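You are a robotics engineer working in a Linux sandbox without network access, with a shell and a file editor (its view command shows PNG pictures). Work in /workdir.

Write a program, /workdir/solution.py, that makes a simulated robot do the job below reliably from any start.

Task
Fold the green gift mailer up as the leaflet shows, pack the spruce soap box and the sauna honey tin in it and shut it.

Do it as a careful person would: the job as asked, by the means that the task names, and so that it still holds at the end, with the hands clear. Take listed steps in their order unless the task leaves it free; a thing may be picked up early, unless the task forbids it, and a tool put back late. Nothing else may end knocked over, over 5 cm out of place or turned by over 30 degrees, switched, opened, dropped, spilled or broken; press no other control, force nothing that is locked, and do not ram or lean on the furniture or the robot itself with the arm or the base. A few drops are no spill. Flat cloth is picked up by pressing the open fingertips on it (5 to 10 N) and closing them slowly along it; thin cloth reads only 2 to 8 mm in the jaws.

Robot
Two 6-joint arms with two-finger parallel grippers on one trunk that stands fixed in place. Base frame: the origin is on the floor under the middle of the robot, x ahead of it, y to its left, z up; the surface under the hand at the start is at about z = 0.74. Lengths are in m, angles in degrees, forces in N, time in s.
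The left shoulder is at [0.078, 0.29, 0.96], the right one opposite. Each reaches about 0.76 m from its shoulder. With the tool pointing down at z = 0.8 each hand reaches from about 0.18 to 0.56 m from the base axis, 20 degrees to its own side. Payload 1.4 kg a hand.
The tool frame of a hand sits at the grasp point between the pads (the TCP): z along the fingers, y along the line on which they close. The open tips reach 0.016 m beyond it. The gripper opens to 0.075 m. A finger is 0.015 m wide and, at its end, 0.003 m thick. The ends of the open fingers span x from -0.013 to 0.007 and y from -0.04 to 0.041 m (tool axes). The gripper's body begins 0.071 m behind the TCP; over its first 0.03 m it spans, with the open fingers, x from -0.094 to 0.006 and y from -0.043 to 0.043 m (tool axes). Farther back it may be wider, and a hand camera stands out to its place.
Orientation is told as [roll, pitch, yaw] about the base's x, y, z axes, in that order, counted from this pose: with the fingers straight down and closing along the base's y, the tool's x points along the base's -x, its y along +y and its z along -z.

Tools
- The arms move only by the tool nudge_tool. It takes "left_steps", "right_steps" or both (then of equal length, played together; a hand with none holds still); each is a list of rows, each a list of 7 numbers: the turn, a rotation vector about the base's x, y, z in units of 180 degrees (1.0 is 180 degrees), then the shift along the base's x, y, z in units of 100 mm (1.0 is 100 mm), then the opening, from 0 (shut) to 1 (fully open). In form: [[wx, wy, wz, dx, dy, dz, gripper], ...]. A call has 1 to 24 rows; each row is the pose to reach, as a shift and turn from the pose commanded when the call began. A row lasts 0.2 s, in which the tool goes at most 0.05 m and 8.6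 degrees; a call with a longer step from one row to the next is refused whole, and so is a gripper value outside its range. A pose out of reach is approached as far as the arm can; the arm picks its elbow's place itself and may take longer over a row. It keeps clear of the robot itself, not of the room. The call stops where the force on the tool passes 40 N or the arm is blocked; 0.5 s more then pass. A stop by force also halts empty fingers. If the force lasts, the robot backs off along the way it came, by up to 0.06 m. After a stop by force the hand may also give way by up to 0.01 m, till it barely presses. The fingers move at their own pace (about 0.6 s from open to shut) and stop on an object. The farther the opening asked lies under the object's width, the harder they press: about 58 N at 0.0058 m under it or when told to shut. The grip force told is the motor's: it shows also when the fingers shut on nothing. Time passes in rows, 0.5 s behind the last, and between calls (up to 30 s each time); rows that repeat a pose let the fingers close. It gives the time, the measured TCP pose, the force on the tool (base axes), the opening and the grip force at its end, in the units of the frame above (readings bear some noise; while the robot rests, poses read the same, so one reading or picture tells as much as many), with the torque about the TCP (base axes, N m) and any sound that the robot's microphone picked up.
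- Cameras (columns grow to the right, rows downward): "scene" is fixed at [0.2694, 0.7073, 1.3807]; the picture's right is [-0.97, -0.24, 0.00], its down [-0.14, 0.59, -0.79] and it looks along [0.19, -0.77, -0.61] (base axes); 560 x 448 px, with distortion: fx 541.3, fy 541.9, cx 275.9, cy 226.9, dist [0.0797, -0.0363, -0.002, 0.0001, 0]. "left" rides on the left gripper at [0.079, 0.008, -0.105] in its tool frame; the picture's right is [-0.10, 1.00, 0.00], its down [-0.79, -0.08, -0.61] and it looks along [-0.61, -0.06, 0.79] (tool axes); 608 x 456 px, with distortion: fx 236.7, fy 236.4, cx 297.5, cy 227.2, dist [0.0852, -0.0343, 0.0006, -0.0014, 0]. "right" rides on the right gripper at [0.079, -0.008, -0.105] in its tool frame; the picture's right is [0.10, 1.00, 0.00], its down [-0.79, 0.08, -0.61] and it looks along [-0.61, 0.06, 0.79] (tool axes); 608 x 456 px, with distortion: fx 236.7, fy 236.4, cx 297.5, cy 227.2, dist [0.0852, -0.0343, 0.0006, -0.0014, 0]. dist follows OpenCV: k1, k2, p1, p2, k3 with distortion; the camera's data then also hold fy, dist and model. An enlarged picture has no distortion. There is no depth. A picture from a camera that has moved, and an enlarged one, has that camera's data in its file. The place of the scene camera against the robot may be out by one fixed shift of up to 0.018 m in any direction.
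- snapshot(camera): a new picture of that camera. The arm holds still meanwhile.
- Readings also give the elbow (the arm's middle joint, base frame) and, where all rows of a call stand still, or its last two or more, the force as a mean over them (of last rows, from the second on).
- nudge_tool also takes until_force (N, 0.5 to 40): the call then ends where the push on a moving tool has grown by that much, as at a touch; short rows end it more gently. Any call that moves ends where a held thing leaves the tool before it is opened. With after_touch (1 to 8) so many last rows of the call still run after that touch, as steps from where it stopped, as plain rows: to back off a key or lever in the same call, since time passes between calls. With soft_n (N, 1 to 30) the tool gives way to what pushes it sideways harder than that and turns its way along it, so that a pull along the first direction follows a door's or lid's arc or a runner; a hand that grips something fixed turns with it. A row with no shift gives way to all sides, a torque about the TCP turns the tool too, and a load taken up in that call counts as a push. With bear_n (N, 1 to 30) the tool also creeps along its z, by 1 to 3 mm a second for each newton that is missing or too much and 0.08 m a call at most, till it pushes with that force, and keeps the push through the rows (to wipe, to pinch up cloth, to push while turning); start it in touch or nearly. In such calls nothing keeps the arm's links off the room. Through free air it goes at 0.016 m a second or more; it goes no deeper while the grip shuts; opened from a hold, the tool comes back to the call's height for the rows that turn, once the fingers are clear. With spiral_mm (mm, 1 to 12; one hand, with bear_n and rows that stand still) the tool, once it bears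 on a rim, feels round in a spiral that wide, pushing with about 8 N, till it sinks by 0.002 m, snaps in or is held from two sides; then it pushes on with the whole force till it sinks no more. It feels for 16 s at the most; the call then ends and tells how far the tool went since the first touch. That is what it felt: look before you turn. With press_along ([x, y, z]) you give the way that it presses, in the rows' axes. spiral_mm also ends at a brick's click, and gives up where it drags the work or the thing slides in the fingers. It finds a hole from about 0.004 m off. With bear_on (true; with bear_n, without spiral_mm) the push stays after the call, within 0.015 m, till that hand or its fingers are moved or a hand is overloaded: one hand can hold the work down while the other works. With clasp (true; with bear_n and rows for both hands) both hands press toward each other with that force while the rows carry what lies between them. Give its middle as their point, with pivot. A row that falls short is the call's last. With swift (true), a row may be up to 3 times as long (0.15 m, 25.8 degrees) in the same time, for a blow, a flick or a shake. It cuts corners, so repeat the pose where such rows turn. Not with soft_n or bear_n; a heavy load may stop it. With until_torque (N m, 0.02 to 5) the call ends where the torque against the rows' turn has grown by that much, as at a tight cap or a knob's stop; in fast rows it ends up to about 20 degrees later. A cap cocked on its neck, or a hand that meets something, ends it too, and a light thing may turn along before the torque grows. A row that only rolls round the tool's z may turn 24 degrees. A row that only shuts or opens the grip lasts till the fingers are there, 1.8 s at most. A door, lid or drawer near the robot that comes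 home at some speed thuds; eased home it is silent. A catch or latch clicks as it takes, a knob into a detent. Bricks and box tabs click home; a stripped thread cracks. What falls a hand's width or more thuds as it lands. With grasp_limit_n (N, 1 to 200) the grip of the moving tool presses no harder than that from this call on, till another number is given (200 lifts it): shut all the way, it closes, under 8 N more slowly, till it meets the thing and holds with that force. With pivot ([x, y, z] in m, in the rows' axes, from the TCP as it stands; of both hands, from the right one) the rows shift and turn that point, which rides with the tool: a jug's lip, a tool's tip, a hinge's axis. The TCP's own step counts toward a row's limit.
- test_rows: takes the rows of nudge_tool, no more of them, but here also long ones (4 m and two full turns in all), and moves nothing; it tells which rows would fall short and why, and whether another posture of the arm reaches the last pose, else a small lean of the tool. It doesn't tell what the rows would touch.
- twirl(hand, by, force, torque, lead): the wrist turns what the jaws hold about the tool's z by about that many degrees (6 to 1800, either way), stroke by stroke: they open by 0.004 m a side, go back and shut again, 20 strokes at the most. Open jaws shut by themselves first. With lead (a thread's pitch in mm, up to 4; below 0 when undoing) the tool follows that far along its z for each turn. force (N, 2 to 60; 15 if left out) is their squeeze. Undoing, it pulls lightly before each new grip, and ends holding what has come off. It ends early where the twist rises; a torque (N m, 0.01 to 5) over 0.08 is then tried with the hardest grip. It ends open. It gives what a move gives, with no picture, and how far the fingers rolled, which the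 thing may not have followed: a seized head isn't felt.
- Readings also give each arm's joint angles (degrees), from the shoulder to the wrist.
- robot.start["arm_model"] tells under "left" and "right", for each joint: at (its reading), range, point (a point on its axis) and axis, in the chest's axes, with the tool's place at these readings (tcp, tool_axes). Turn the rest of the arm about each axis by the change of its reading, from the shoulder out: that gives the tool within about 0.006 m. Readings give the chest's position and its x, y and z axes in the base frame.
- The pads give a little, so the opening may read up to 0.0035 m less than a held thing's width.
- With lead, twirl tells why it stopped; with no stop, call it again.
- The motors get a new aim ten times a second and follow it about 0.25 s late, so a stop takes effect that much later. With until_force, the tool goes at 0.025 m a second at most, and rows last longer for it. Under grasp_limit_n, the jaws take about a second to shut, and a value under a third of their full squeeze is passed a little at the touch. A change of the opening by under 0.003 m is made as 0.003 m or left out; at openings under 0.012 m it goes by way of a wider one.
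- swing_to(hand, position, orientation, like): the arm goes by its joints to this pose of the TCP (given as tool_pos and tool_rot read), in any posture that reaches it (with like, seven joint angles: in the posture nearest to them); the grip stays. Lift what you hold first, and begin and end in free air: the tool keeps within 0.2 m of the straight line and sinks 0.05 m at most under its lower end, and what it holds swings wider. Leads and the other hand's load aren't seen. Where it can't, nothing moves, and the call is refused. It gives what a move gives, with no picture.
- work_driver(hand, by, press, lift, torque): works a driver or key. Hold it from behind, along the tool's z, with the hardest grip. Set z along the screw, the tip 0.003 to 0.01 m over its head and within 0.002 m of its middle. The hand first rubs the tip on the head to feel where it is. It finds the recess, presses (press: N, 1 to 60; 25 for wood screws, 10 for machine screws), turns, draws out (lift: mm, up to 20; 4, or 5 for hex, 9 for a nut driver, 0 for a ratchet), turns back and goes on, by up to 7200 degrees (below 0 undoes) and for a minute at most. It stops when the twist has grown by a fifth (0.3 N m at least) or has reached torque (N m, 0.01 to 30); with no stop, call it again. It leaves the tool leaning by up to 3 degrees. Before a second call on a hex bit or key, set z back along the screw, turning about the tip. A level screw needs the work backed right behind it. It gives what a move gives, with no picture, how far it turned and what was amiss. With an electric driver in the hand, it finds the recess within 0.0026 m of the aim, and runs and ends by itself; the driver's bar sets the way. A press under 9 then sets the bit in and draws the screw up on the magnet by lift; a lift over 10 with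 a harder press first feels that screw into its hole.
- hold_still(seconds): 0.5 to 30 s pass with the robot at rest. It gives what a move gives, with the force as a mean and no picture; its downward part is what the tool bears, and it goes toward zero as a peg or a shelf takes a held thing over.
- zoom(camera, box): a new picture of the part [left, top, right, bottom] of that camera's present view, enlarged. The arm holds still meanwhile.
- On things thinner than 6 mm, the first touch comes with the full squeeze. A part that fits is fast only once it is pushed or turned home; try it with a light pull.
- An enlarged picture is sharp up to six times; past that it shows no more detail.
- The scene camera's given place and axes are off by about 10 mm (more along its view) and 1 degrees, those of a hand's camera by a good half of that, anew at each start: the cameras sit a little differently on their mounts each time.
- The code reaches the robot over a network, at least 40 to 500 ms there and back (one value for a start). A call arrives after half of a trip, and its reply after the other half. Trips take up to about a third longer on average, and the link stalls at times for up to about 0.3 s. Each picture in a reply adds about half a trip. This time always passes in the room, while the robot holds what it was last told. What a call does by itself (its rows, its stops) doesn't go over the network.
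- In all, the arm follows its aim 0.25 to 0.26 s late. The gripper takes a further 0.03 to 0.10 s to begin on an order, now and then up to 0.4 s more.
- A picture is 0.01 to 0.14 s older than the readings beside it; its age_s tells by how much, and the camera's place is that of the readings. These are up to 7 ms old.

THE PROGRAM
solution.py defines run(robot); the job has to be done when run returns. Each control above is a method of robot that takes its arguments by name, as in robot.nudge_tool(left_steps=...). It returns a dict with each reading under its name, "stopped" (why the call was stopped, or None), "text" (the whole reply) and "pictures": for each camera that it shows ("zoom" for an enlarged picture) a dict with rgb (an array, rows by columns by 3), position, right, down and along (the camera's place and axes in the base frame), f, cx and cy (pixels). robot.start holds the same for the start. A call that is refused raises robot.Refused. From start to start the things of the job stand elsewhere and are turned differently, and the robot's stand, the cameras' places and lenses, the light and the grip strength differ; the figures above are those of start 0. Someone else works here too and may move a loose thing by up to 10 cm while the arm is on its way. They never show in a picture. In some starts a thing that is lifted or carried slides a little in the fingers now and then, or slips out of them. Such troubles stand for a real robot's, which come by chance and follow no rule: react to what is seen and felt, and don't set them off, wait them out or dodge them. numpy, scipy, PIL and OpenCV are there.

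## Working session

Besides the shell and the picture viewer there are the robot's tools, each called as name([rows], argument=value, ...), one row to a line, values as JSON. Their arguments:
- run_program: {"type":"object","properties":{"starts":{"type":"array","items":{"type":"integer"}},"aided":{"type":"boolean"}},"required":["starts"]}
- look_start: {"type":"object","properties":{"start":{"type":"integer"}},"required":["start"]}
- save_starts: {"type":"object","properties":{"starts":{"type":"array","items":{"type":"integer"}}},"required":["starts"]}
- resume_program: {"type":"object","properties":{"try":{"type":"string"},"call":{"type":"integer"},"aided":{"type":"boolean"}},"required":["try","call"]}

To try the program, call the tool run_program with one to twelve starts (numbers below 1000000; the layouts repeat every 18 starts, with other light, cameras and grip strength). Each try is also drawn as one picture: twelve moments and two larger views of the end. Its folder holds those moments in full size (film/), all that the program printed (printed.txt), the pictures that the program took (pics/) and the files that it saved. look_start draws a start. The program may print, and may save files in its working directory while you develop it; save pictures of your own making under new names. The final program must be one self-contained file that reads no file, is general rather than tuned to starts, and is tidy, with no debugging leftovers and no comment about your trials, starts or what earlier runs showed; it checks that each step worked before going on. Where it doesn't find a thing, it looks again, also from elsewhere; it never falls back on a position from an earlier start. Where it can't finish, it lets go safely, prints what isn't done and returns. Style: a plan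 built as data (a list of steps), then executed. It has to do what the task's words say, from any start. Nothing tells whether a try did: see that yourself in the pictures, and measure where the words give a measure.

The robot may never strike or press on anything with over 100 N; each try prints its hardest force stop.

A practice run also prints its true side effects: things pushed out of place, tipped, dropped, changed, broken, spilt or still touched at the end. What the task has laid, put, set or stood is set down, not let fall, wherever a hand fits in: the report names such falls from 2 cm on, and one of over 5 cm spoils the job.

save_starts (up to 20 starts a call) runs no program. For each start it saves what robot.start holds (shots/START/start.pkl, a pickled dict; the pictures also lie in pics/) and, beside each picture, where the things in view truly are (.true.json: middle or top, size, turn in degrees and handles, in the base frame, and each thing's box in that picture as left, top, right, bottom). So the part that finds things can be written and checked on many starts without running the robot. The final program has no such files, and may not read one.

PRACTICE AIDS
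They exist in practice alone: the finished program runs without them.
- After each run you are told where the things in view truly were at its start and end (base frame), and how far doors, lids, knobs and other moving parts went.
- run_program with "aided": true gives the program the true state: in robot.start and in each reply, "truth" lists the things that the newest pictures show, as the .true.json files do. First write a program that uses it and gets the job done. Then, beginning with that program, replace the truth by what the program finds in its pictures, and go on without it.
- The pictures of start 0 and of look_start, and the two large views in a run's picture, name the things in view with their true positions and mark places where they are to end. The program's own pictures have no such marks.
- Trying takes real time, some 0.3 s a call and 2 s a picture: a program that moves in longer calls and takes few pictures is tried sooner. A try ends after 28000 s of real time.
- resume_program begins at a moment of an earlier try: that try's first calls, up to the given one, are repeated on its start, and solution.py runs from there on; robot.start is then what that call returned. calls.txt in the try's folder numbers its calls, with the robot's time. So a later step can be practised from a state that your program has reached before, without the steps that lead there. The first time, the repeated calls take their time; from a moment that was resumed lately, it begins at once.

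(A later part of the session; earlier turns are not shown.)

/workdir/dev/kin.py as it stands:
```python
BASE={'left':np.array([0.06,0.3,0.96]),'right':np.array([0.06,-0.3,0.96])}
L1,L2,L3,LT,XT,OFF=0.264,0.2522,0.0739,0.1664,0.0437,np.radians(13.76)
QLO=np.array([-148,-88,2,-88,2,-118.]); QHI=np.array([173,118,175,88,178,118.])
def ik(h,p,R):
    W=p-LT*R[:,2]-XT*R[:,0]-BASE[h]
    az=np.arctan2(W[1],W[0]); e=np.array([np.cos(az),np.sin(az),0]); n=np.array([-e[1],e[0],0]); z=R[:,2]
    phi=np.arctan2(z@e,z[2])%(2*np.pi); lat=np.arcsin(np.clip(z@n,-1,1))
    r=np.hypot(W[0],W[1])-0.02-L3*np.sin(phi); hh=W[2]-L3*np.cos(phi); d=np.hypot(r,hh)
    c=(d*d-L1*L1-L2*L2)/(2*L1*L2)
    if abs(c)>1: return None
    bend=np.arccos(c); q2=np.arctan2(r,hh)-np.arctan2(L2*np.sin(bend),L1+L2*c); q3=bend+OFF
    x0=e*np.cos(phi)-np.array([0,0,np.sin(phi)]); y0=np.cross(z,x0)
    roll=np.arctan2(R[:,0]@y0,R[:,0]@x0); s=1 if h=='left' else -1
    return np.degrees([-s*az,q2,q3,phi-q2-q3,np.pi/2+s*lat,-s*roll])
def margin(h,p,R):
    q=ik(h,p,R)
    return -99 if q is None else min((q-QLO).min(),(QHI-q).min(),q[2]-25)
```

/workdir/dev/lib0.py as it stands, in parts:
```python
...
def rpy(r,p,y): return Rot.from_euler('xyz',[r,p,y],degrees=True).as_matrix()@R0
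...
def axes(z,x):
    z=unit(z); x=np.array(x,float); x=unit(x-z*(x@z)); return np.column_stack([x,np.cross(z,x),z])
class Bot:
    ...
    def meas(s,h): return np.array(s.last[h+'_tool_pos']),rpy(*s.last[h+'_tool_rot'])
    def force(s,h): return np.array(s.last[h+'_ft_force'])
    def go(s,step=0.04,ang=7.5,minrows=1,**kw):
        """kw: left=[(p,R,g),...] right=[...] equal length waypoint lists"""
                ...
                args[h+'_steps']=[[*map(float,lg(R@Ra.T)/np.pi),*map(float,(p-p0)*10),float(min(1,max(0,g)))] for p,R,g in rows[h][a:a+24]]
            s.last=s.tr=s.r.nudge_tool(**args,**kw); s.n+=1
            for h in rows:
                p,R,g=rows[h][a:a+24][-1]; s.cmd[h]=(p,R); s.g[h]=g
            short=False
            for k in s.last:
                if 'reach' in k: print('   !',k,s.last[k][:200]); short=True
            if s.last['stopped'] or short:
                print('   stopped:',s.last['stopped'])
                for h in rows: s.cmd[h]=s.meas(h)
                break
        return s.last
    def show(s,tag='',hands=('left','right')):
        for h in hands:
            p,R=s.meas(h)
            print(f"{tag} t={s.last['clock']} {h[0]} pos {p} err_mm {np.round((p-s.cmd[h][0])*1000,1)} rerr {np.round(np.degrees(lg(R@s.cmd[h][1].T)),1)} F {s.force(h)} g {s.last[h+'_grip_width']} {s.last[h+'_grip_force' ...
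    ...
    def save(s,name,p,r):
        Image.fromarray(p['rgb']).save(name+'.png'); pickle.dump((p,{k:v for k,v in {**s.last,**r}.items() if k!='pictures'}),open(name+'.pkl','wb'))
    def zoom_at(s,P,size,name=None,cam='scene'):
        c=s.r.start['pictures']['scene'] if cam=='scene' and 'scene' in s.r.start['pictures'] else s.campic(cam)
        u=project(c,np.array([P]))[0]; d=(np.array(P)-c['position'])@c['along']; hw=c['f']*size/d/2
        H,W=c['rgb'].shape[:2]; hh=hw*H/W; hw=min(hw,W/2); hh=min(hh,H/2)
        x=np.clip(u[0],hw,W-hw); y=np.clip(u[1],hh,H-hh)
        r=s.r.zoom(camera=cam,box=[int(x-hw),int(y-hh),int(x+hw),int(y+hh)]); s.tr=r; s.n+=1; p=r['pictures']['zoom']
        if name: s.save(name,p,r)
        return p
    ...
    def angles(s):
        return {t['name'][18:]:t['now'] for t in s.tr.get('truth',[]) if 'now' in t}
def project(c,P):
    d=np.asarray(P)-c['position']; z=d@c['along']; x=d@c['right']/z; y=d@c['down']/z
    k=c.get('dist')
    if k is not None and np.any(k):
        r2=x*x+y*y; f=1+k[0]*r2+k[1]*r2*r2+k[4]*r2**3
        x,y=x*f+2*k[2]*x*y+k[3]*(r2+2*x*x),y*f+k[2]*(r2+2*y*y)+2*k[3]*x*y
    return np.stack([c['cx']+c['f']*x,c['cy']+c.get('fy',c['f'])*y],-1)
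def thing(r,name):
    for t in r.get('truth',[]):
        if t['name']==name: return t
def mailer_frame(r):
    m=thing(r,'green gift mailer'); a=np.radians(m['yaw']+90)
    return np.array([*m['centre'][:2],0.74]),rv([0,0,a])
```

run_program(starts=[13], aided=true)

```text
start 13: the program ran to its end; ended at 27 s after 21 calls; force stops 0; side effects: none; picture: runs/004_start13/film.png
truly, at the start (base frame, m): green gift mailer middle [0.351, -0.133, 0.741], turned -106.0 degrees; spruce soap box middle [0.27, 0.183, 0.753], turned -91.0 degrees; green gift mailer inside top [0.355, -0.134, 0.743], turned -106.0 degrees; sauna honey tin middle [0.363, 0.175, 0.753], turned -101.0 degrees; green gift mailer front wall middle [0.27, -0.11, 0.741], turned to 0.0 degrees (shut 90.0, open 0.0); green gift mailer left front ear middle [0.3, -0.006, 0.741], turned to -0.0 degrees (shut 90.0, open 0.0); green gift mailer left outer wall middle [0.383, -0.018, 0.741], turned to -0.0 degrees (shut 90.0, open 0.0); green gift mailer back wall middle [0.432, -0.156, 0.741], turned to -0.0 degrees (shut 90.0, open 0.0); green gift mailer right front ear middle [0.241, -0.215, 0.741], turned to -0.0 degrees (shut 90.0, open 0.0); green gift mailer right outer wall middle [0.318, -0.247, 0.741], turned to -0.0 degrees (shut 90.0, open 0.0); green gift mailer left wall top middle [0.392, 0.014, 0.741], turned to 0.0 degrees (shut 90.0, open 0.0); green gift mailer left back ear middle [0.46, -0.051, 0.741], turned to 0.0 degrees (shut 90.0, open 0.0); small order tray middle [0.315, 0.179, 0.745], turned -95.0 degrees; green gift mailer right wall top middle [0.309, -0.28, 0.741], turned to 0.0 degrees (shut 90.0, open 0.0); green gift mailer right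 back ear middle [0.401, -0.26, 0.741], turned to 0.0 degrees (shut 90.0, open 0.0); green gift mailer left inner wall middle [0.401, 0.046, 0.741], turned to 0.0 degrees (shut 90.0, open 0.0)
truly, at the end (base frame, m): green gift mailer middle [0.351, -0.133, 0.741], turned -106.0 degrees; spruce soap box middle [0.27, 0.183, 0.753], turned -91.0 degrees; green gift mailer inside top [0.355, -0.134, 0.743], turned -106.0 degrees; sauna honey tin middle [0.363, 0.175, 0.753], turned -101.0 degrees; small order tray middle [0.315, 0.179, 0.745], turned -95.0 degrees; water jug middle [0.435, 0.67, 0.912], turned -70.0 degrees; green gift mailer left inner wall middle [0.401, 0.046, 0.741], turned to 0.0 degrees (shut 90.0, open 0.0); green gift mailer right inner wall middle [0.3, -0.312, 0.741], turned to 0.0 degrees (shut 90.0, open 0.0); green gift mailer left front ear middle [0.3, -0.006, 0.741], turned to -0.0 degrees (shut 90.0, open 0.0); green gift mailer left wall top middle [0.392, 0.014, 0.741], turned to 0.0 degrees (shut 90.0, open 0.0); green gift mailer right wall top middle [0.309, -0.28, 0.741], turned to 0.0 degrees (shut 90.0, open 0.0); green gift mailer left outer wall middle [0.383, -0.018, 0.741], turned to -0.0 degrees (shut 90.0, open 0.0)
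truly, parts that move: green gift mailer front wall turns from 90 (shut) to 0 (open) degrees: 0 at the start, 0 to 0 on the way, 0 at the end; green gift mailer left front ear turns from 90 (shut) to 0 (open) degrees: -0 at the start, -0 to -0 on the way, -0 at the end; green gift mailer left outer wall turns from 90 (shut) to 0 (open) degrees: -0 at the start, -0 to -0 on the way, -0 at the end; green gift mailer back wall turns from 90 (shut) to 0 (open) degrees: -0 at the start, -0 to -0 on the way, -0 at the end; green gift mailer right front ear turns from 90 (shut) to 0 (open) degrees: -0 at the start, -0 to -0 on the way, -0 at the end; green gift mailer right outer wall turns from 90 (shut) to 0 (open) degrees: -0 at the start, -0 to -0 on the way, -0 at the end; green gift mailer left wall top turns from 90 (shut) to 0 (open) degrees: 0 at the start, 0 to 0 on the way, 0 at the end; green gift mailer left back ear turns from 90 (shut) to 0 (open) degrees: 0 at the start, 0 to 0 on the way, 0 at the end
c t=3.1 r pos [ 0.4018 -0.1289  0.8807] err_mm [1.8 1.1 0.7] rerr [-0.2 -1.  -0.5] F [-4.8 -1.5  0. ] g 0.075 0.1
[ 0.3635  0.6288 -0.6873]
side 15.59500793751197 [[-0.9065  0.3635  0.2148]
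 [ 0.0687  0.6288 -0.7745]
 [-0.4166 -0.6873 -0.595 ]]
b t=8.8 r pos [ 0.4181 -0.2498  0.8809] err_mm [-1.9  0.2  0.9] rerr [0.5 0.9 0.2] F [ 1.1 -0.2  0.5] g 0.0747 0.1
b t=11.2 r pos [ 0.418  -0.25    0.8791] err_mm [-2.   0.  -0.9] rerr [0.6 0.6 0.2] F [1.7 1.7 0.7] g 0.0 46.0
front 15.629055366377084 [[-0.3635 -0.9217  0.135 ]
 [-0.6288  0.1359 -0.7656]
 [ 0.6873 -0.3632 -0.6291]]
b t=17.4 r pos [ 0.4184 -0.2488  0.8806] err_mm [-1.6  1.2  0.6] rerr [ 0.6 -0.  -0.7] F [ 0.  -0.6  1.4] g 0.075 0.0
b t=19.7 r pos [ 0.4197 -0.2482  0.8804] err_mm [-0.3  1.8  0.4] rerr [ 0.6 -0.1 -0.7] F [-1.2 -1.8  0.5] g 0.0 42.2
d t=26.5 r pos [ 0.1199 -0.5997  0.9497] err_mm [-0.1  0.3 -0.3] rerr [-0.8  0.3 -0.2] F [-1.4  3.6 -0.7] g 0.0 42.1
```

```bash
cd /workdir/dev; cat > mont.py <<'E'
import sys,numpy as np
from PIL import Image,ImageDraw
def mont(files,out,cols=3,w=560,label=True):
    ims=[]
    for f in files:
        im=Image.open(f).convert('RGB'); im=im.resize((w,int(w*0.78)),Image.LANCZOS)
        if label: ImageDraw.Draw(im).text((3,3),f.split('/')[-1][:-4],fill=(255,255,0),stroke_width=1,stroke_fill=(0,0,0))
        ims.append(np.array(im))
    while len(ims)%cols: ims.append(ims[0]*0)
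    Image.fromarray(np.vstack([np.hstack(ims[i:i+cols]) for i in range(0,len(ims),cols)])).save(out)
if __name__=='__main__': mont(sys.argv[3:],'/workdir/v/m.png',int(sys.argv[1]),int(sys.argv[2]))
E
cat > t.py <<'E'
exec(open('lib0.py').read())
out=[]
for n in ['side0','front1','front0']:
    p,r=pickle.load(open(f'../runs/004_start13/{n}.pkl','rb'))
    P=np.array(r['right_tool_pos']); R=rpy(*r['right_tool_rot'])
    a,z=np.meshgrid(np.arange(-130,130,0.5)/1000,np.arange(-240,40,0.5)/1000)
    pts=P+a[...,None]*R[:,0 if 'side' in n else 1]+z[...,None]*R[:,2]
    u=project(p,pts).astype(np.float32)
    im=cv2.remap(p['rgb'],u[...,0],u[...,1],cv2.INTER_CUBIC); im=(255*(im/255.)**0.55).astype(np.uint8)
    for k in range(0,560,40):
        im[k,::3]=(255,0,0); cv2.putText(im,str(k//2-240),(0,k),0,0.35,(0,0,255))
    for k in range(20,520,40):
        im[::3,k]=(255,0,0); cv2.putText(im,str(k//2-130),(k,555),0,0.35,(0,0,255))
    out.append(im)
Image.fromarray(np.hstack(out)).save('../v/m.png')
E
python3 t.py
```

```text
(no output)
```

View /workdir/v/m.png

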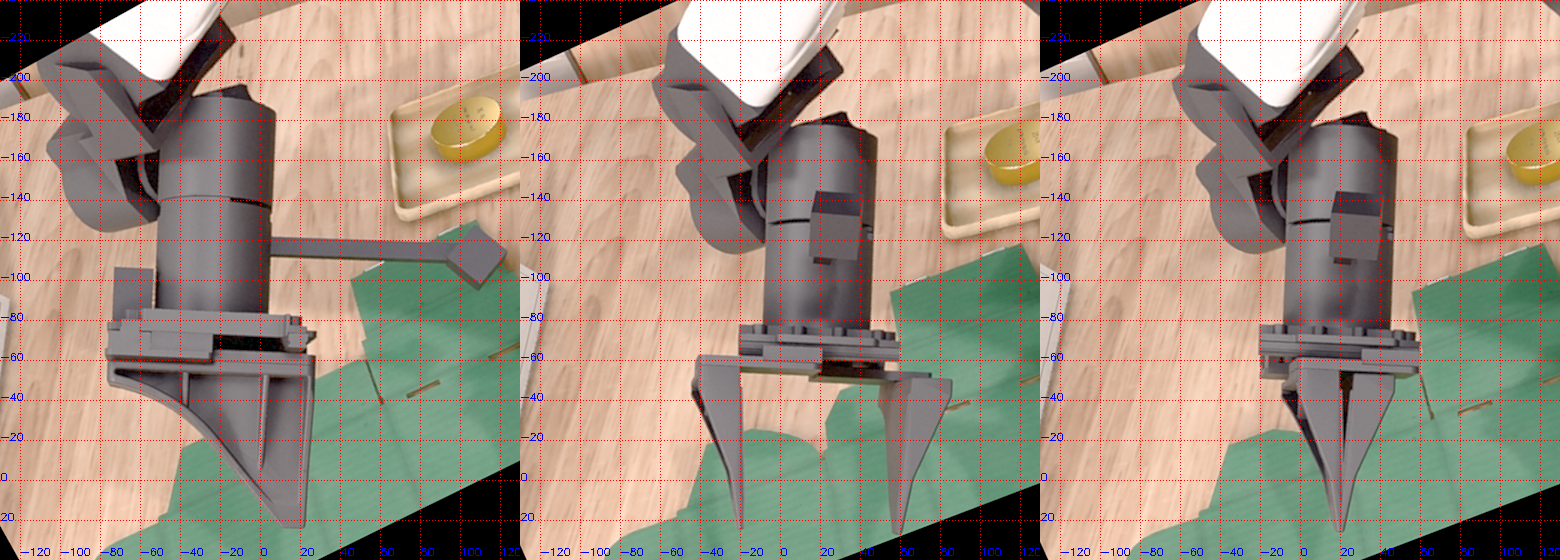

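```bash
cd /workdir/dev; cat > t.py <<'E'
exec(open('lib0.py').read())
p,r=pickle.load(open('../runs/004_start13/blank.pkl','rb'))
O,M=mailer_frame(r)
S=3
u,v=np.meshgrid(np.arange(-140,300,1/S)/1000,np.arange(240,-240,-1/S)/1000)
pts=O+u[...,None]*M[:,0]+v[...,None]*M[:,1]+[0,0,0.003]
q=project(p,pts).astype(np.float32)
im=cv2.remap(p['rgb'],q[...,0],q[...,1],cv2.INTER_CUBIC)
for k in range(0,im.shape[0],20*S):
    im[k,::4]=(255,0,0); cv2.putText(im,str(240-k//S),(0,k),0,0.45,(0,0,255))
for k in range(0,im.shape[1],20*S):
    im[::4,k]=(255,0,0); cv2.putText(im,str(k//S-140),(k,im.shape[0]-4),0,0.45,(0,0,255))
Image.fromarray(im).save('../v/m.png')
E
python3 t.py
```

```text
(no output)
```

View /workdir/v/m.png

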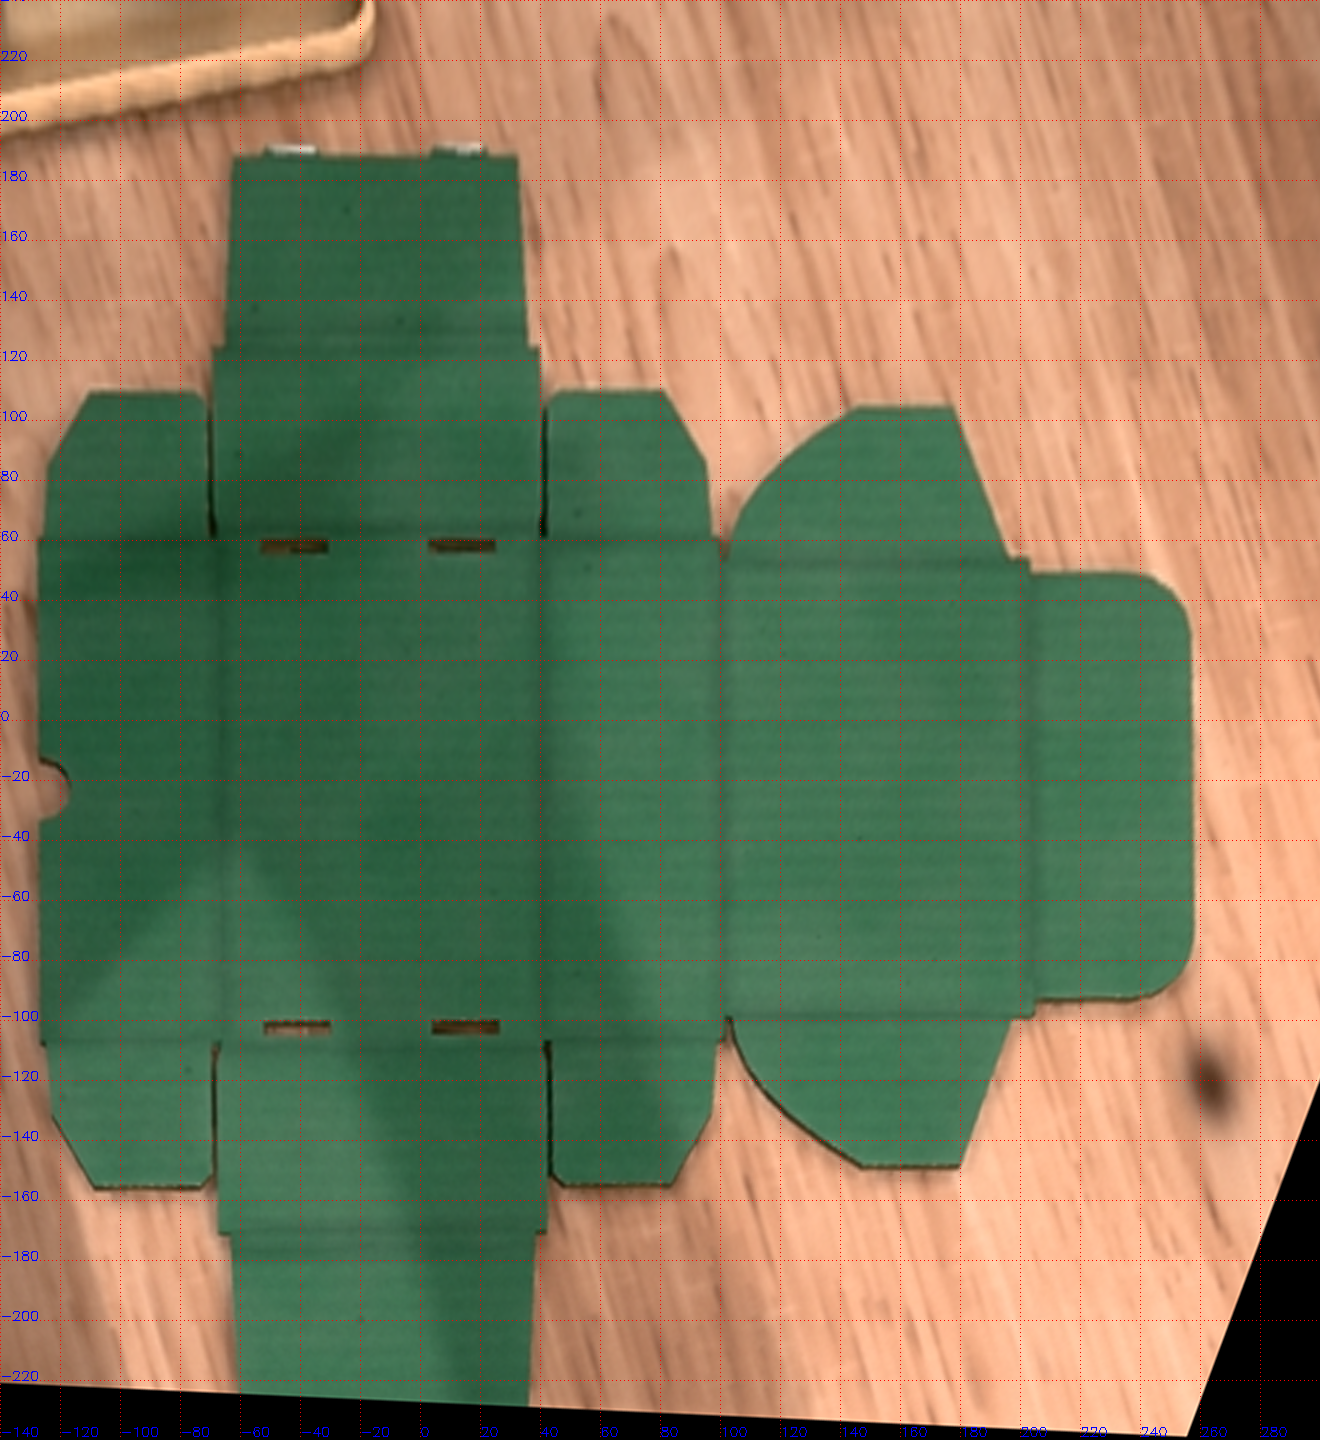

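View /workdir/runs/004_start13/top0.png

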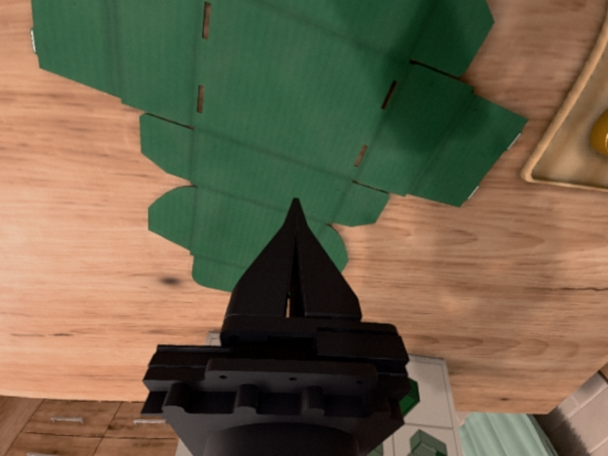

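```bash
cd /workdir/dev; cat > e2.py <<'E'
def run(robot):
    b=Bot(robot)
    O,M=mailer_frame(robot.start)
    def T(u,v,w,z,x,g=0,tip=(0,0,16)):
        R=M@axes(z,x); return (O+M@np.array([u,v,w])/1000-R@np.array(tip)/1000,R,g)
    def look(n):
        b.zoom_at(O+M@[-0.04,0,0.02],0.33,n); print(n,b.last['clock'],b.angles(),thing(b.tr,'green gift mailer'))
    def tl(t,a=0): t=np.radians(t); a=np.radians(a); return [np.sin(t)*np.cos(a),np.sin(t)*np.sin(a),-np.cos(t)]
    zl=tl(35,-110); xl=[-0.4,1,0]
    b.go(left=T(40,55,60,zl,xl),right=T(-135,-30,60,tl(25),[0,-1,0])); b.show('a')
    b.go(left=T(40,55,20,zl,xl),right=T(-135,-30,20,tl(25),[0,-1,0]),minrows=3); b.show('a')
    for w in (10,5,0,-5,-10):
        b.go(left=T(40,55,w,zl,xl),right=T(-135,-30,max(w,-3),tl(25),[0,-1,0]),minrows=2); b.show(f'w{w}')
    look('p0')
    for u,w in ((-120,-3),(-114,-3),(-108,-2),(-107,5),(-104,15),(-95,20),(-80,22)):
        b.go(right=T(u,-30,w,tl(25),[0,-1,0]),minrows=3); b.show(f'u{u}',['right']); look(f'q{-u}')
    b.go(right=T(-125,-30,22,tl(25),[0,-1,0]),minrows=3); look('rel0')
    for k,(u,w) in enumerate(((-60,30),(-35,30),(-15,20))):
        b.go(right=T(u,-30,w,tl(25),[0,-1,0]),minrows=6); b.show(f'u{u}',['right']); look(f'f{k}')
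        b.go(right=T(-125,-30,22,tl(25),[0,-1,0]),minrows=3); look(f'rel{k+1}')
    robot.hold_still(seconds=20); look('late')
E
cat lib0.py kin.py e2.py > ../solution.py
```

```text
(no output)
```

run_program(starts=[17], aided=true)

```text
start 17: the program ran to its end; ended at 62 s after 38 calls; force stops 3, the hardest at 53 N; side effects: gift box is still touched; picture: runs/005_start17/film.png
truly, at the start (base frame, m): green gift mailer middle [0.384, -0.171, 0.741], turned -88.0 degrees; spruce soap box middle [0.39, 0.144, 0.753], turned -112.0 degrees; green gift mailer inside top [0.388, -0.171, 0.743], turned -88.0 degrees; sauna honey tin middle [0.474, 0.103, 0.753], turned -122.0 degrees; water jug middle [0.485, 0.67, 0.912], turned -70.0 degrees; green gift mailer front wall middle [0.3, -0.174, 0.741], turned to 0.0 degrees (shut 90.0, open 0.0); green gift mailer left front ear middle [0.297, -0.065, 0.741], turned to -0.0 degrees (shut 90.0, open 0.0); green gift mailer left outer wall middle [0.38, -0.052, 0.741], turned to -0.0 degrees (shut 90.0, open 0.0); green gift mailer right front ear middle [0.305, -0.283, 0.741], turned to -0.0 degrees (shut 90.0, open 0.0); green gift mailer left wall top middle [0.378, -0.018, 0.741], turned to 0.0 degrees (shut 90.0, open 0.0); green gift mailer back wall middle [0.468, -0.168, 0.741], turned to -0.0 degrees (shut 90.0, open 0.0); green gift mailer right outer wall middle [0.388, -0.29, 0.741], turned to -0.0 degrees (shut 90.0, open 0.0); green gift mailer left inner wall middle [0.377, 0.015, 0.741], turned to 0.0 degrees (shut 90.0, open 0.0); green gift mailer left back ear middle [0.463, -0.059, 0.741], turned to 0.0 degrees (shut 90.0, open 0.0); green gift mailer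 right wall top middle [0.389, -0.324, 0.741], turned to 0.0 degrees (shut 90.0, open 0.0); green gift mailer right back ear middle [0.471, -0.277, 0.741], turned to 0.0 degrees (shut 90.0, open 0.0)
truly, at the end (base frame, m): green gift mailer middle [0.384, -0.172, 0.741], turned -88.0 degrees; spruce soap box middle [0.39, 0.144, 0.753], turned -112.0 degrees; green gift mailer inside top [0.388, -0.172, 0.743], turned -88.0 degrees; sauna honey tin middle [0.474, 0.103, 0.753], turned -122.0 degrees; green gift mailer left back ear middle [0.463, -0.06, 0.742], turned to 0.0 degrees (shut 90.0, open 0.0); green gift mailer left outer wall middle [0.379, -0.053, 0.742], turned to 0.0 degrees (shut 90.0, open 0.0); green gift mailer front wall middle [0.299, -0.175, 0.741], turned to -0.0 degrees (shut 90.0, open 0.0); green gift mailer left wall top middle [0.378, -0.019, 0.742], turned to -0.0 degrees (shut 90.0, open 0.0); green gift mailer back wall middle [0.468, -0.169, 0.741], turned to -0.0 degrees (shut 90.0, open 0.0); green gift mailer right front ear middle [0.304, -0.283, 0.742], turned to 0.0 degrees (shut 90.0, open 0.0); green gift mailer left inner wall middle [0.377, 0.014, 0.742], turned to -0.0 degrees (shut 90.0, open 0.0); green gift mailer left lid wing middle [0.548, -0.066, 0.742], turned to 0.0 degrees (shut 90.0, open 0.0); green gift mailer left front ear middle [0.296, -0.066, 0.742], turned to 0.0 degrees (shut 90.0, open 0.0); green gift mailer lid middle [0.551, -0.166, 0.741], turned to 0.0 degrees (shut 90.0, open 0.0); green gift mailer right outer wall middle [0.388, -0.291, 0.741], turned to -0.0 degrees (shut 90.0, open 0.0); green gift mailer right wall top middle [0.389, -0.324, 0.741], turned to -0.0 degrees (shut 90.0,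 open 0.0)
truly, parts that move: green gift mailer front wall turns from 90 (shut) to 0 (open) degrees: 0 at the start, 0 to 0 on the way, -0 at the end; green gift mailer left front ear turns from 90 (shut) to 0 (open) degrees: -0 at the start, -0 to -0 on the way, 0 at the end; green gift mailer left outer wall turns from 90 (shut) to 0 (open) degrees: -0 at the start, -0 to -0 on the way, 0 at the end; green gift mailer right front ear turns from 90 (shut) to 0 (open) degrees: -0 at the start, -0 to -0 on the way, 0 at the end; green gift mailer left wall top turns from 90 (shut) to 0 (open) degrees: 0 at the start, 0 to 0 on the way, -0 at the end; green gift mailer back wall turns from 90 (shut) to 0 (open) degrees: -0 at the start, -0 to -0 on the way, -0 at the end; green gift mailer right outer wall turns from 90 (shut) to 0 (open) degrees: -0 at the start, -0 to -0 on the way, -0 at the end; green gift mailer left inner wall turns from 90 (shut) to 0 (open) degrees: 0 at the start, 0 to 0 on the way, -0 at the end
ame': 'green gift mailer', 'centre': [0.384, -0.172, 0.741], 'size': [0.176, 0.108, 0.003], 'yaw': -88.0, 'tilt': 0, 'foot_top_z': [0.74, 0.743]}
u-35 t=33.4 r pos [ 0.3449 -0.202   0.7882] err_mm [1.6 0.4 3.7] rerr [ 0.4 -1.3 -1.1] F [-2.5 -1.2  1.4] g 0.0 0.1
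f1 33.4 {'left back ear': 0.0, 'left outer wall': 0.0, 'front wall': 0.0, 'left wall top': -0.0, 'back wall': -0.0, 'right front ear': 0.0, 'right outer wall': 0.0, 'left inner wall': -0.0, 'left lid wing': 0.0, 'left front ear': 0.0, 'right wall top': -0.0, 'lid': 0.0} {'name': 'green gift mailer', 'centre': [0.384, -0.172, 0.741], 'size': [0.176, 0.108, 0.003], 'yaw': -88.0, 'tilt': 0, 'foot_top_z': [0.74, 0.743]}
rel2 35.2 {'left back ear': 0.0, 'left outer wall': 0.0, 'front wall': 0.0, 'left wall top': -0.0, 'back wall': -0.0, 'right front ear': 0.0, 'left inner wall': -0.0, 'left lid wing': 0.0, 'left front ear': 0.0, 'lid': 0.0, 'right outer wall': 0.0, 'right wall top': -0.0} {'name': 'green gift mailer', 'centre': [0.384, -0.172, 0.741], 'size': [0.176, 0.108, 0.003], 'yaw': -88.0, 'tilt': 0, 'foot_top_z': [0.74, 0.743]}
u-15 t=37.7 r pos [ 0.3658 -0.2034  0.7786] err_mm [ 2.5 -1.7  4.1] rerr [ 0.4 -1.4 -1.1] F [-1.6 -1.   0.8] g 0.0 0.1
f2 37.7 {'left back ear': 0.0, 'left outer wall': 0.0, 'front wall': 0.0, 'left wall top': -0.0, 'back wall': -0.0, 'right outer wall': 0.0, 'right front ear': 0.0, 'left inner wall': -0.0, 'right wall top': -0.0, 'left lid wing': 0.0, 'left front ear': 0.0, 'right back ear': 0.0} {'name': 'green gift mailer', 'centre': [0.384, -0.172, 0.741], 'size': [0.176, 0.108, 0.003], 'yaw': -88.0, 'tilt': 0, 'foot_top_z': [0.74, 0.743]}
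rel3 39.7 {'left back ear': 0.0, 'left outer wall': 0.0, 'front wall': 0.0, 'left wall top': -0.0, 'back wall': -0.0, 'right front ear': 0.0, 'left inner wall': -0.0, 'left lid wing': 0.0, 'left front ear': 0.0, 'lid': 0.0, 'right outer wall': 0.0, 'right wall top': -0.0} {'name': 'green gift mailer', 'centre': [0.384, -0.172, 0.741], 'size': [0.176, 0.108, 0.003], 'yaw': -88.0, 'tilt': 0, 'foot_top_z': [0.74, 0.743]}
late 39.7 {'left back ear': 0.0, 'left outer wall': 0.0, 'front wall': -0.0, 'left wall top': -0.0, 'back wall': -0.0, 'right front ear': 0.0, 'left inner wall': -0.0, 'left lid wing': 0.0, 'left front ear': 0.0, 'lid': 0.0, 'right outer wall': -0.0, 'right wall top': -0.0} {'name': 'green gift mailer', 'centre': [0.384, -0.172, 0.741], 'size': [0.176, 0.108, 0.003], 'yaw': -88.0, 'tilt': 0, 'foot_top_z': [0.74, 0.743]}
```

```bash
cd /workdir; d=$(ls -d runs/* | tail -1); cut -c1-330 $d/printed.txt; cd dev; python3 mont.py 4 420 ../$d/{p0,q114,q107,q104,q80,rel0,f0,rel1,f1,rel2,f2,rel3}.png
```

```text
a t=4.0 l pos [ 0.4319 -0.1098  0.8146] err_mm [ 7.  -3.9  1.5] rerr [-0.7 -1.8  0.8] F [-3.4  1.7  1. ] g 0.0 42.7
a t=4.0 r pos [ 0.2379 -0.21    0.8133] err_mm [-5.5 -4.1 -1.2] rerr [-0.3  1.6 -1.3] F [ 1.5  1.9 -1. ] g 0.0 42.1
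a t=5.5 l pos [ 0.4239 -0.1049  0.7754] err_mm [-1.   1.   2.3] rerr [0.8 0.4 0.4] F [-0.8  1.   1.9] g 0.0 42.2
a t=5.5 r pos [ 0.2385 -0.2099  0.7725] err_mm [-4.9 -4.  -2. ] rerr [-0.6  1.4 -0.3] F [-0.4  0.6  1.1] g 0.0 42.3
w10 t=6.6 l pos [ 0.4232 -0.1048  0.7664] err_mm [-1.7  1.1  3.3] rerr [0.6 0.7 0.4] F [-3.4  3.2  4. ] g 0.0 42.4
w10 t=6.6 r pos [ 0.2405 -0.207   0.764 ] err_mm [-2.9 -1.1 -0.5] rerr [-0.1  0.9 -0.1] F [0.5 0.1 1.9] g 0.0 42.2
w5 t=7.8 l pos [ 0.4215 -0.1062  0.7652] err_mm [-3.4 -0.3  7.1] rerr [-0.1  1.4  0.2] F [-5.5  5.4  6.8] g 0.0 42.1
w5 t=7.8 r pos [ 0.2407 -0.2068  0.7596] err_mm [-2.7 -0.9  0.1] rerr [-0.   0.8 -0.2] F [-0.6 -0.3  1.5] g 0.0 42.3
w0 t=8.9 l pos [ 0.4214 -0.1063  0.7639] err_mm [-3.5 -0.4 10.8] rerr [-0.4  1.8  0.2] F [ 0.7  2.6 10.4] g 0.0 42.4
w0 t=8.9 r pos [ 0.2411 -0.2078  0.7566] err_mm [-2.3 -1.9  2.1] rerr [-0.3  0.7 -0.3] F [-6.6  1.4 15.5] g 0.0 42.6
w-5 t=10.1 l pos [ 0.4209 -0.1061  0.7627] err_mm [-4.  -0.2 14.6] rerr [-0.9  2.3  0.2] F [ 3.6  3.6 14.6] g 0.0 42.1
w-5 t=10.1 r pos [ 0.2411 -0.2079  0.7566] err_mm [-2.3 -2.   5.1] rerr [-0.3  0.7 -0.3] F [-6.7  1.3 13.8] g 0.0 42.0
w-10 t=11.2 l pos [ 0.4202 -0.1061  0.7615] err_mm [-4.7 -0.2 18.4] rerr [-1.5  2.9  0.4] F [ 4.9  5.  18.9] g 0.0 42.6
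w-10 t=11.2 r pos [ 0.2412 -0.2079  0.7566] err_mm [-2.2 -2.   5.1] rerr [-0.3  0.6 -0.3] F [-5.8  1.  14.6] g 0.0 42.4
p0 11.2 {'left back ear': 0.0, 'left outer wall': 0.0, 'front wall': 0.0, 'left wall top': -0.0, 'back wall': 0.0, 'right front ear': 0.0, 'left inner wall': -0.0, 'left lid wing': 0.0, 'left front ear': 0.0, 'lid': 0.0, 'right outer wall': 0.0, 'right wall top': -0.0} {'name': 'green gift mailer', 'centre': [0.384, -0.171, 0.74
   stopped: stopped in row 3 (right hand): the force on the tool passed its limit at 53 N (the readings are from after the stop); the commanded pose is now the measured one
u-120 t=13.1 r pos [ 0.2435 -0.2088  0.7574] err_mm [0. 0. 0.] rerr [0. 0. 0.] F [ 0.2 -0.4  4.9] g 0.0 0.0
q120 13.1 {'left back ear': 0.0, 'left outer wall': 0.0, 'front wall': 0.0, 'left wall top': -0.0, 'back wall': 0.0, 'right front ear': 0.0, 'left inner wall': -0.0, 'left lid wing': 0.0, 'left front ear': 0.0, 'lid': -0.0, 'right outer wall': 0.0, 'right wall top': -0.0} {'name': 'green gift mailer', 'centre': [0.384, -0.171, 0
   stopped: stopped in row 3 (right hand): the force on the tool passed its limit at 49 N (the readings are from after the stop); the commanded pose is now the measured one
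u-114 t=15.1 r pos [ 0.244  -0.2091  0.7574] err_mm [0. 0. 0.] rerr [0. 0. 0.] F [-4.2 -0.5  6.8] g 0.0 0.5
q114 15.1 {'left back ear': 0.0, 'left outer wall': 0.0, 'front wall': 0.0, 'left wall top': -0.0, 'back wall': -0.0, 'right front ear': 0.0, 'left inner wall': -0.0, 'left lid wing': 0.0, 'left front ear': 0.0, 'lid': 0.0, 'right outer wall': 0.0, 'right wall top': -0.0} {'name': 'green gift mailer', 'centre': [0.384, -0.172, 0
   stopped: stopped in row 3 (right hand): the force on the tool passed its limit at 49 N (the readings are from after the stop); the commanded pose is now the measured one
u-108 t=17.3 r pos [ 0.2468 -0.2124  0.7574] err_mm [0. 0. 0.] rerr [0. 0. 0.] F [-2.8  2.2  7.6] g 0.0 0.0
q108 17.3 {'left back ear': 0.0, 'left outer wall': 0.0, 'front wall': 0.0, 'left wall top': -0.0, 'back wall': -0.0, 'right front ear': 0.0, 'left inner wall': -0.0, 'left lid wing': 0.0, 'left front ear': 0.0, 'lid': 0.0, 'right outer wall': 0.0, 'right wall top': -0.0} {'name': 'green gift mailer', 'centre': [0.384, -0.172, 0
u-107 t=19.1 r pos [ 0.2687 -0.2077  0.762 ] err_mm [-2.7 -2.7  2.5] rerr [-0.4 -0.1 -1. ] F [-1.8 -0.3  2.4] g 0.0 0.1
q107 19.1 {'front wall': 0.0, 'left back ear': 0.0, 'left outer wall': 0.0, 'right front ear': 0.0, 'left wall top': -0.0, 'back wall': -0.0, 'left inner wall': -0.0, 'left lid wing': 0.0, 'left front ear': 0.0, 'right outer wall': 0.0, 'lid': 0.0, 'right wall top': -0.0} {'name': 'green gift mailer', 'centre': [0.384, -0.172, 0
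u-104 t=21.0 r pos [ 0.2757 -0.2039  0.7724] err_mm [1.3 0.9 2.9] rerr [ 0.3 -1.  -0.8] F [ 0.   0.7 -2.5] g 0.0 0.0
q104 21.0 {'front wall': 0.0, 'left back ear': 0.0, 'left outer wall': 0.0, 'right front ear': 0.0, 'left wall top': -0.0, 'back wall': -0.0, 'left inner wall': -0.0, 'left lid wing': 0.0, 'left front ear': 0.0, 'right outer wall': 0.0, 'lid': 0.0, 'right wall top': -0.0} {'name': 'green gift mailer', 'centre': [0.384, -0.172, 0
u-95 t=22.9 r pos [ 0.2845 -0.2041  0.7772] err_mm [1.2 0.4 2.7] rerr [ 0.3 -0.9 -0.8] F [ 0.1  1.1 -2.7] g 0.0 0.0
q95 22.9 {'front wall': 0.0, 'left back ear': 0.0, 'left outer wall': 0.0, 'right front ear': 0.0, 'left wall top': -0.0, 'back wall': -0.0, 'left inner wall': -0.0, 'left lid wing': 0.0, 'left front ear': 0.0, 'right outer wall': 0.0, 'lid': 0.0, 'right wall top': -0.0} {'name': 'green gift mailer', 'centre': [0.384, -0.172, 0.
u-80 t=24.7 r pos [ 0.2997 -0.2037  0.781 ] err_mm [1.4 0.3 4.5] rerr [ 0.4 -1.1 -0.9] F [-1.4  0.2  0.8] g 0.0 0.1
q80 24.7 {'front wall': 0.0, 'left back ear': 0.0, 'left outer wall': 0.0, 'right front ear': 0.0, 'left wall top': -0.0, 'back wall': -0.0, 'left inner wall': -0.0, 'left lid wing': 0.0, 'right outer wall': 0.0, 'left front ear': 0.0, 'lid': 0.0, 'right wall top': -0.0} {'name': 'green gift mailer', 'centre': [0.384, -0.172, 0.
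rel0 26.6 {'left back ear': 0.0, 'left outer wall': 0.0, 'front wall': 0.0, 'left wall top': -0.0, 'back wall': 0.0, 'right front ear': 0.0, 'left inner wall': -0.0, 'left lid wing': 0.0, 'left front ear': 0.0, 'lid': 0.0, 'right outer wall': 0.0, 'right wall top': -0.0} {'name': 'green gift mailer', 'centre': [0.384, -0.172, 0.
u-60 t=29.1 r pos [ 0.3195 -0.2032  0.7882] err_mm [1.2 0.1 3.7] rerr [ 0.4 -1.2 -1. ] F [-1.3 -1.4  0.8] g 0.0 0.1
f0 29.1 {'left back ear': 0.0, 'front wall': 0.0, 'left outer wall': 0.0, 'left wall top': -0.0, 'back wall': -0.0, 'right front ear': 0.0, 'left inner wall': -0.0, 'right outer wall': 0.0, 'left lid wing': 0.0, 'left front ear': 0.0, 'right wall top': -0.0, 'lid': 0.0} {'name': 'green gift mailer', 'centre': [0.384, -0.172, 0.7
rel1 30.9 {'left back ear': 0.0, 'left outer wall': 0.0, 'front wall': 0.0, 'left wall top': -0.0, 'back wall': -0.0, 'right front ear': 0.0, 'left inner wall': -0.0, 'left lid wing': 0.0, 'left front ear': 0.0, 'lid': 0.0, 'right outer wall': 0.0, 'right wall top': -0.0} {'name': 'green gift mailer', 'centre': [0.384, -0.172, 0
u-35 t=33.4 r pos [ 0.3449 -0.202   0.7882] err_mm [1.6 0.4 3.7] rerr [ 0.4 -1.3 -1.1] F [-2.5 -1.2  1.4] g 0.0 0.1
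f1 33.4 {'left back ear': 0.0, 'left outer wall': 0.0, 'front wall': 0.0, 'left wall top': -0.0, 'back wall': -0.0, 'right front ear': 0.0, 'right outer wall': 0.0, 'left inner wall': -0.0, 'left lid wing': 0.0, 'left front ear': 0.0, 'right wall top': -0.0, 'lid': 0.0} {'name': 'green gift mailer', 'centre': [0.384, -0.172, 0.7
rel2 35.2 {'left back ear': 0.0, 'left outer wall': 0.0, 'front wall': 0.0, 'left wall top': -0.0, 'back wall': -0.0, 'right front ear': 0.0, 'left inner wall': -0.0, 'left lid wing': 0.0, 'left front ear': 0.0, 'lid': 0.0, 'right outer wall': 0.0, 'right wall top': -0.0} {'name': 'green gift mailer', 'centre': [0.384, -0.172, 0
u-15 t=37.7 r pos [ 0.3658 -0.2034  0.7786] err_mm [ 2.5 -1.7  4.1] rerr [ 0.4 -1.4 -1.1] F [-1.6 -1.   0.8] g 0.0 0.1
f2 37.7 {'left back ear': 0.0, 'left outer wall': 0.0, 'front wall': 0.0, 'left wall top': -0.0, 'back wall': -0.0, 'right outer wall': 0.0, 'right front ear': 0.0, 'left inner wall': -0.0, 'right wall top': -0.0, 'left lid wing': 0.0, 'left front ear': 0.0, 'right back ear': 0.0} {'name': 'green gift mailer', 'centre': [0.384, 
rel3 39.7 {'left back ear': 0.0, 'left outer wall': 0.0, 'front wall': 0.0, 'left wall top': -0.0, 'back wall': -0.0, 'right front ear': 0.0, 'left inner wall': -0.0, 'left lid wing': 0.0, 'left front ear': 0.0, 'lid': 0.0, 'right outer wall': 0.0, 'right wall top': -0.0} {'name': 'green gift mailer', 'centre': [0.384, -0.172, 0
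late 39.7 {'left back ear': 0.0, 'left outer wall': 0.0, 'front wall': -0.0, 'left wall top': -0.0, 'back wall': -0.0, 'right front ear': 0.0, 'left inner wall': -0.0, 'left lid wing': 0.0, 'left front ear': 0.0, 'lid': 0.0, 'right outer wall': -0.0, 'right wall top': -0.0} {'name': 'green gift mailer', 'centre': [0.384, -0.172,
```

View /workdir/v/m.png

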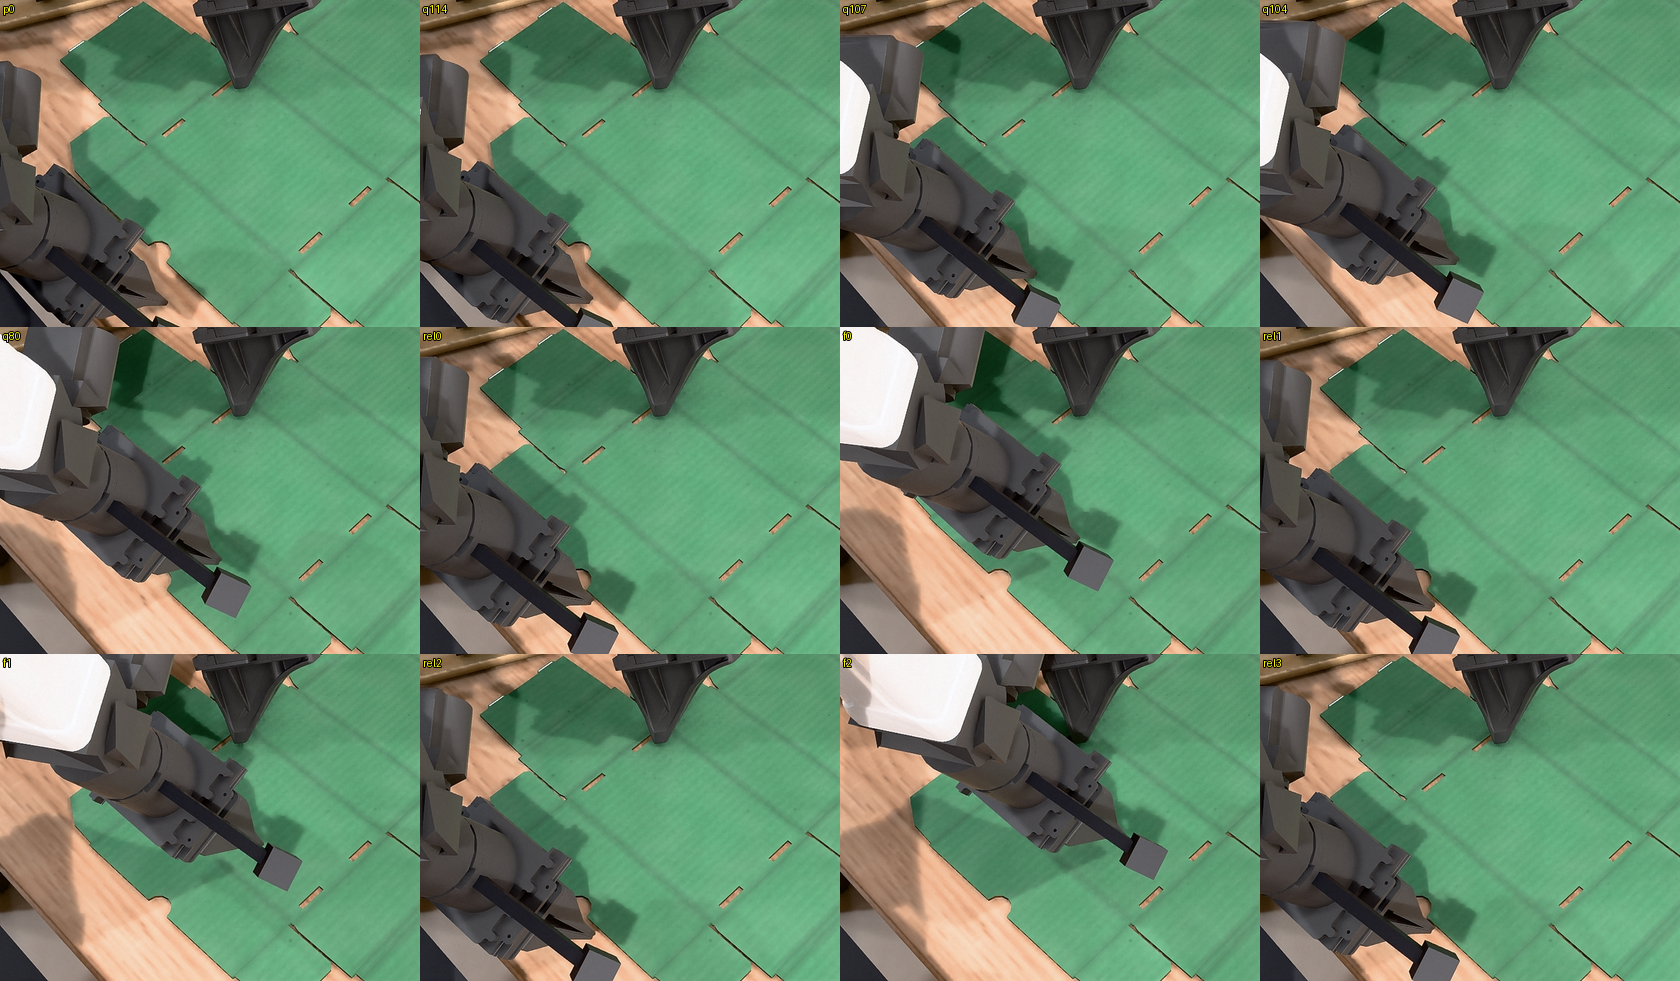

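```bash
cd /workdir/dev; cat >> lib0.py <<'E'
import builtins
_log=[]
def print(*a):
    with open('log.txt','a') as f: builtins.print(*a,file=f)
ABBR={'front wall':'F','back wall':'B','lid':'L','tuck flap':'T','left front ear':'lfe','right front ear':'rfe','left back ear':'lbe','right back ear':'rbe','left outer wall':'lo','right outer wall':'ro','left wall top':'lt','right wall top':'rt','left inner wall':'li','right inner wall':'ri','left lid wing':'lw','right lid wing':'rw'}
def tl(t,a=0): t=np.radians(t); a=np.radians(a); return np.array([np.sin(t)*np.cos(a),np.sin(t)*np.sin(a),-np.cos(t)])
class Ex(Bot):
    def frame(s): s.O,s.M=mailer_frame(s.tr)
    def T(s,u,v,w,z,x,g=0,tip=(0,0,16)):
        R=s.M@axes(z,x); return (s.O+s.M@np.array([u,v,w])/1000-R@np.array(tip)/1000,R,g)
    def tip(s,h,cmd=False,tip=(0,0,16)):
        p,R=s.cmd[h] if cmd else s.meas(h); return s.M.T@(p+R@np.array(tip)/1000-s.O)*1000
    def rel(s,h,d,g=None): return (s.cmd[h][0]+s.M@np.array(d)/1000,None,g)
    def st(s):
        m=thing(s.tr,'green gift mailer'); o=' '.join(f'{ABBR[k]}={v:.0f}' for k,v in s.angles().items() if abs(v)>0.5)
        if m: o+=f" M{np.round(s.M.T@(np.array(m['centre'])-s.O)*1000).astype(int)} y{m['yaw']:.0f} t{m['tilt']}"
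        return o
    def pr(s,tag,*hands):
        f=lambda a:','.join(f'{x:.1f}' for x in a)
        print(tag,*[f"{h[0]} tip {f(s.tip(h))} cmd {f(s.tip(h,1))} F {f(s.M.T@s.force(h))} g{s.last[h+'_grip_width']*1000:.0f}" for h in hands],'|',s.st())
    def look(s,n,at=(0,0,20),size=0.35):
        s.zoom_at(s.O+s.M@np.array(at)/1000,size,n)
E
sed -i "s/print('   stopped:',s.last\['stopped'\])/print('   stopped:',str(s.last['stopped'])[:170])/" lib0.py
cat > e2.py <<'E'
def run(robot):
    b=Ex(robot); b.frame(); T=b.T
    zl=tl(35,-110); xl=[-0.4,1,0]
    b.go(left=T(40,55,60,zl,xl),right=T(-125,-30,60,tl(0),[0,-1,0]))
    b.go(left=T(40,55,-3,zl,xl),right=T(-125,-30,15,tl(0),[0,-1,0]),minrows=4); b.pr('hold','left'); b.look('p0',(-60,0,0))
    for t in (0,20):
      for mode in ('pos','bear'):
        print(t,mode)
        b.go(right=T(-122,-30,12,tl(t),[0,-1,0]),minrows=3); b.pr('a','right')
        if mode=='pos':
            b.go(right=T(-122,-30,-10,tl(t),[0,-1,0]),minrows=8,until_force=4); b.pr('touch','right')
            for k in range(4): b.go(right=b.rel('right',(4,0,0)),minrows=2); b.pr('fw','right')
        else:
            b.go(right=b.rel('right',(0,0,-6)),minrows=6,bear_n=2,press_along=[0,0,-1]); b.pr('touch','right'); print(b.last['text'][-400:])
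            for k in range(2): b.go(right=b.rel('right',(8,0,0)),minrows=4,bear_n=2,press_along=[0,0,-1]); b.pr('fw','right')
        b.look(f's{t}{mode}',(-110,-30,0),0.12)
        for k in range(4): b.go(right=b.rel('right',(1+k,0,5)),minrows=2); b.pr('up','right')
        b.look(f'u{t}{mode}',(-110,-30,0),0.12); b.pr('seen')
        b.go(right=b.rel('right',(-30,0,0)),minrows=2); b.pr('back','right')
E
cat > go.sh <<'E'
cat lib0.py kin.py "$@" > ../solution.py; python3 -m py_compile ../solution.py; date
E
cat > last.sh <<'E'
cd /workdir; d=$(ls -d runs/* | tail -1); rm -f L; ln -s $d L; echo $d; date; cat L/printed.txt | tail -20 | cut -c1-300; cut -c1-260 L/log.txt | tail -n ${1:-200}
E
sh go.sh e2.py
```

```text
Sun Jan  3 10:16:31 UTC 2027
```

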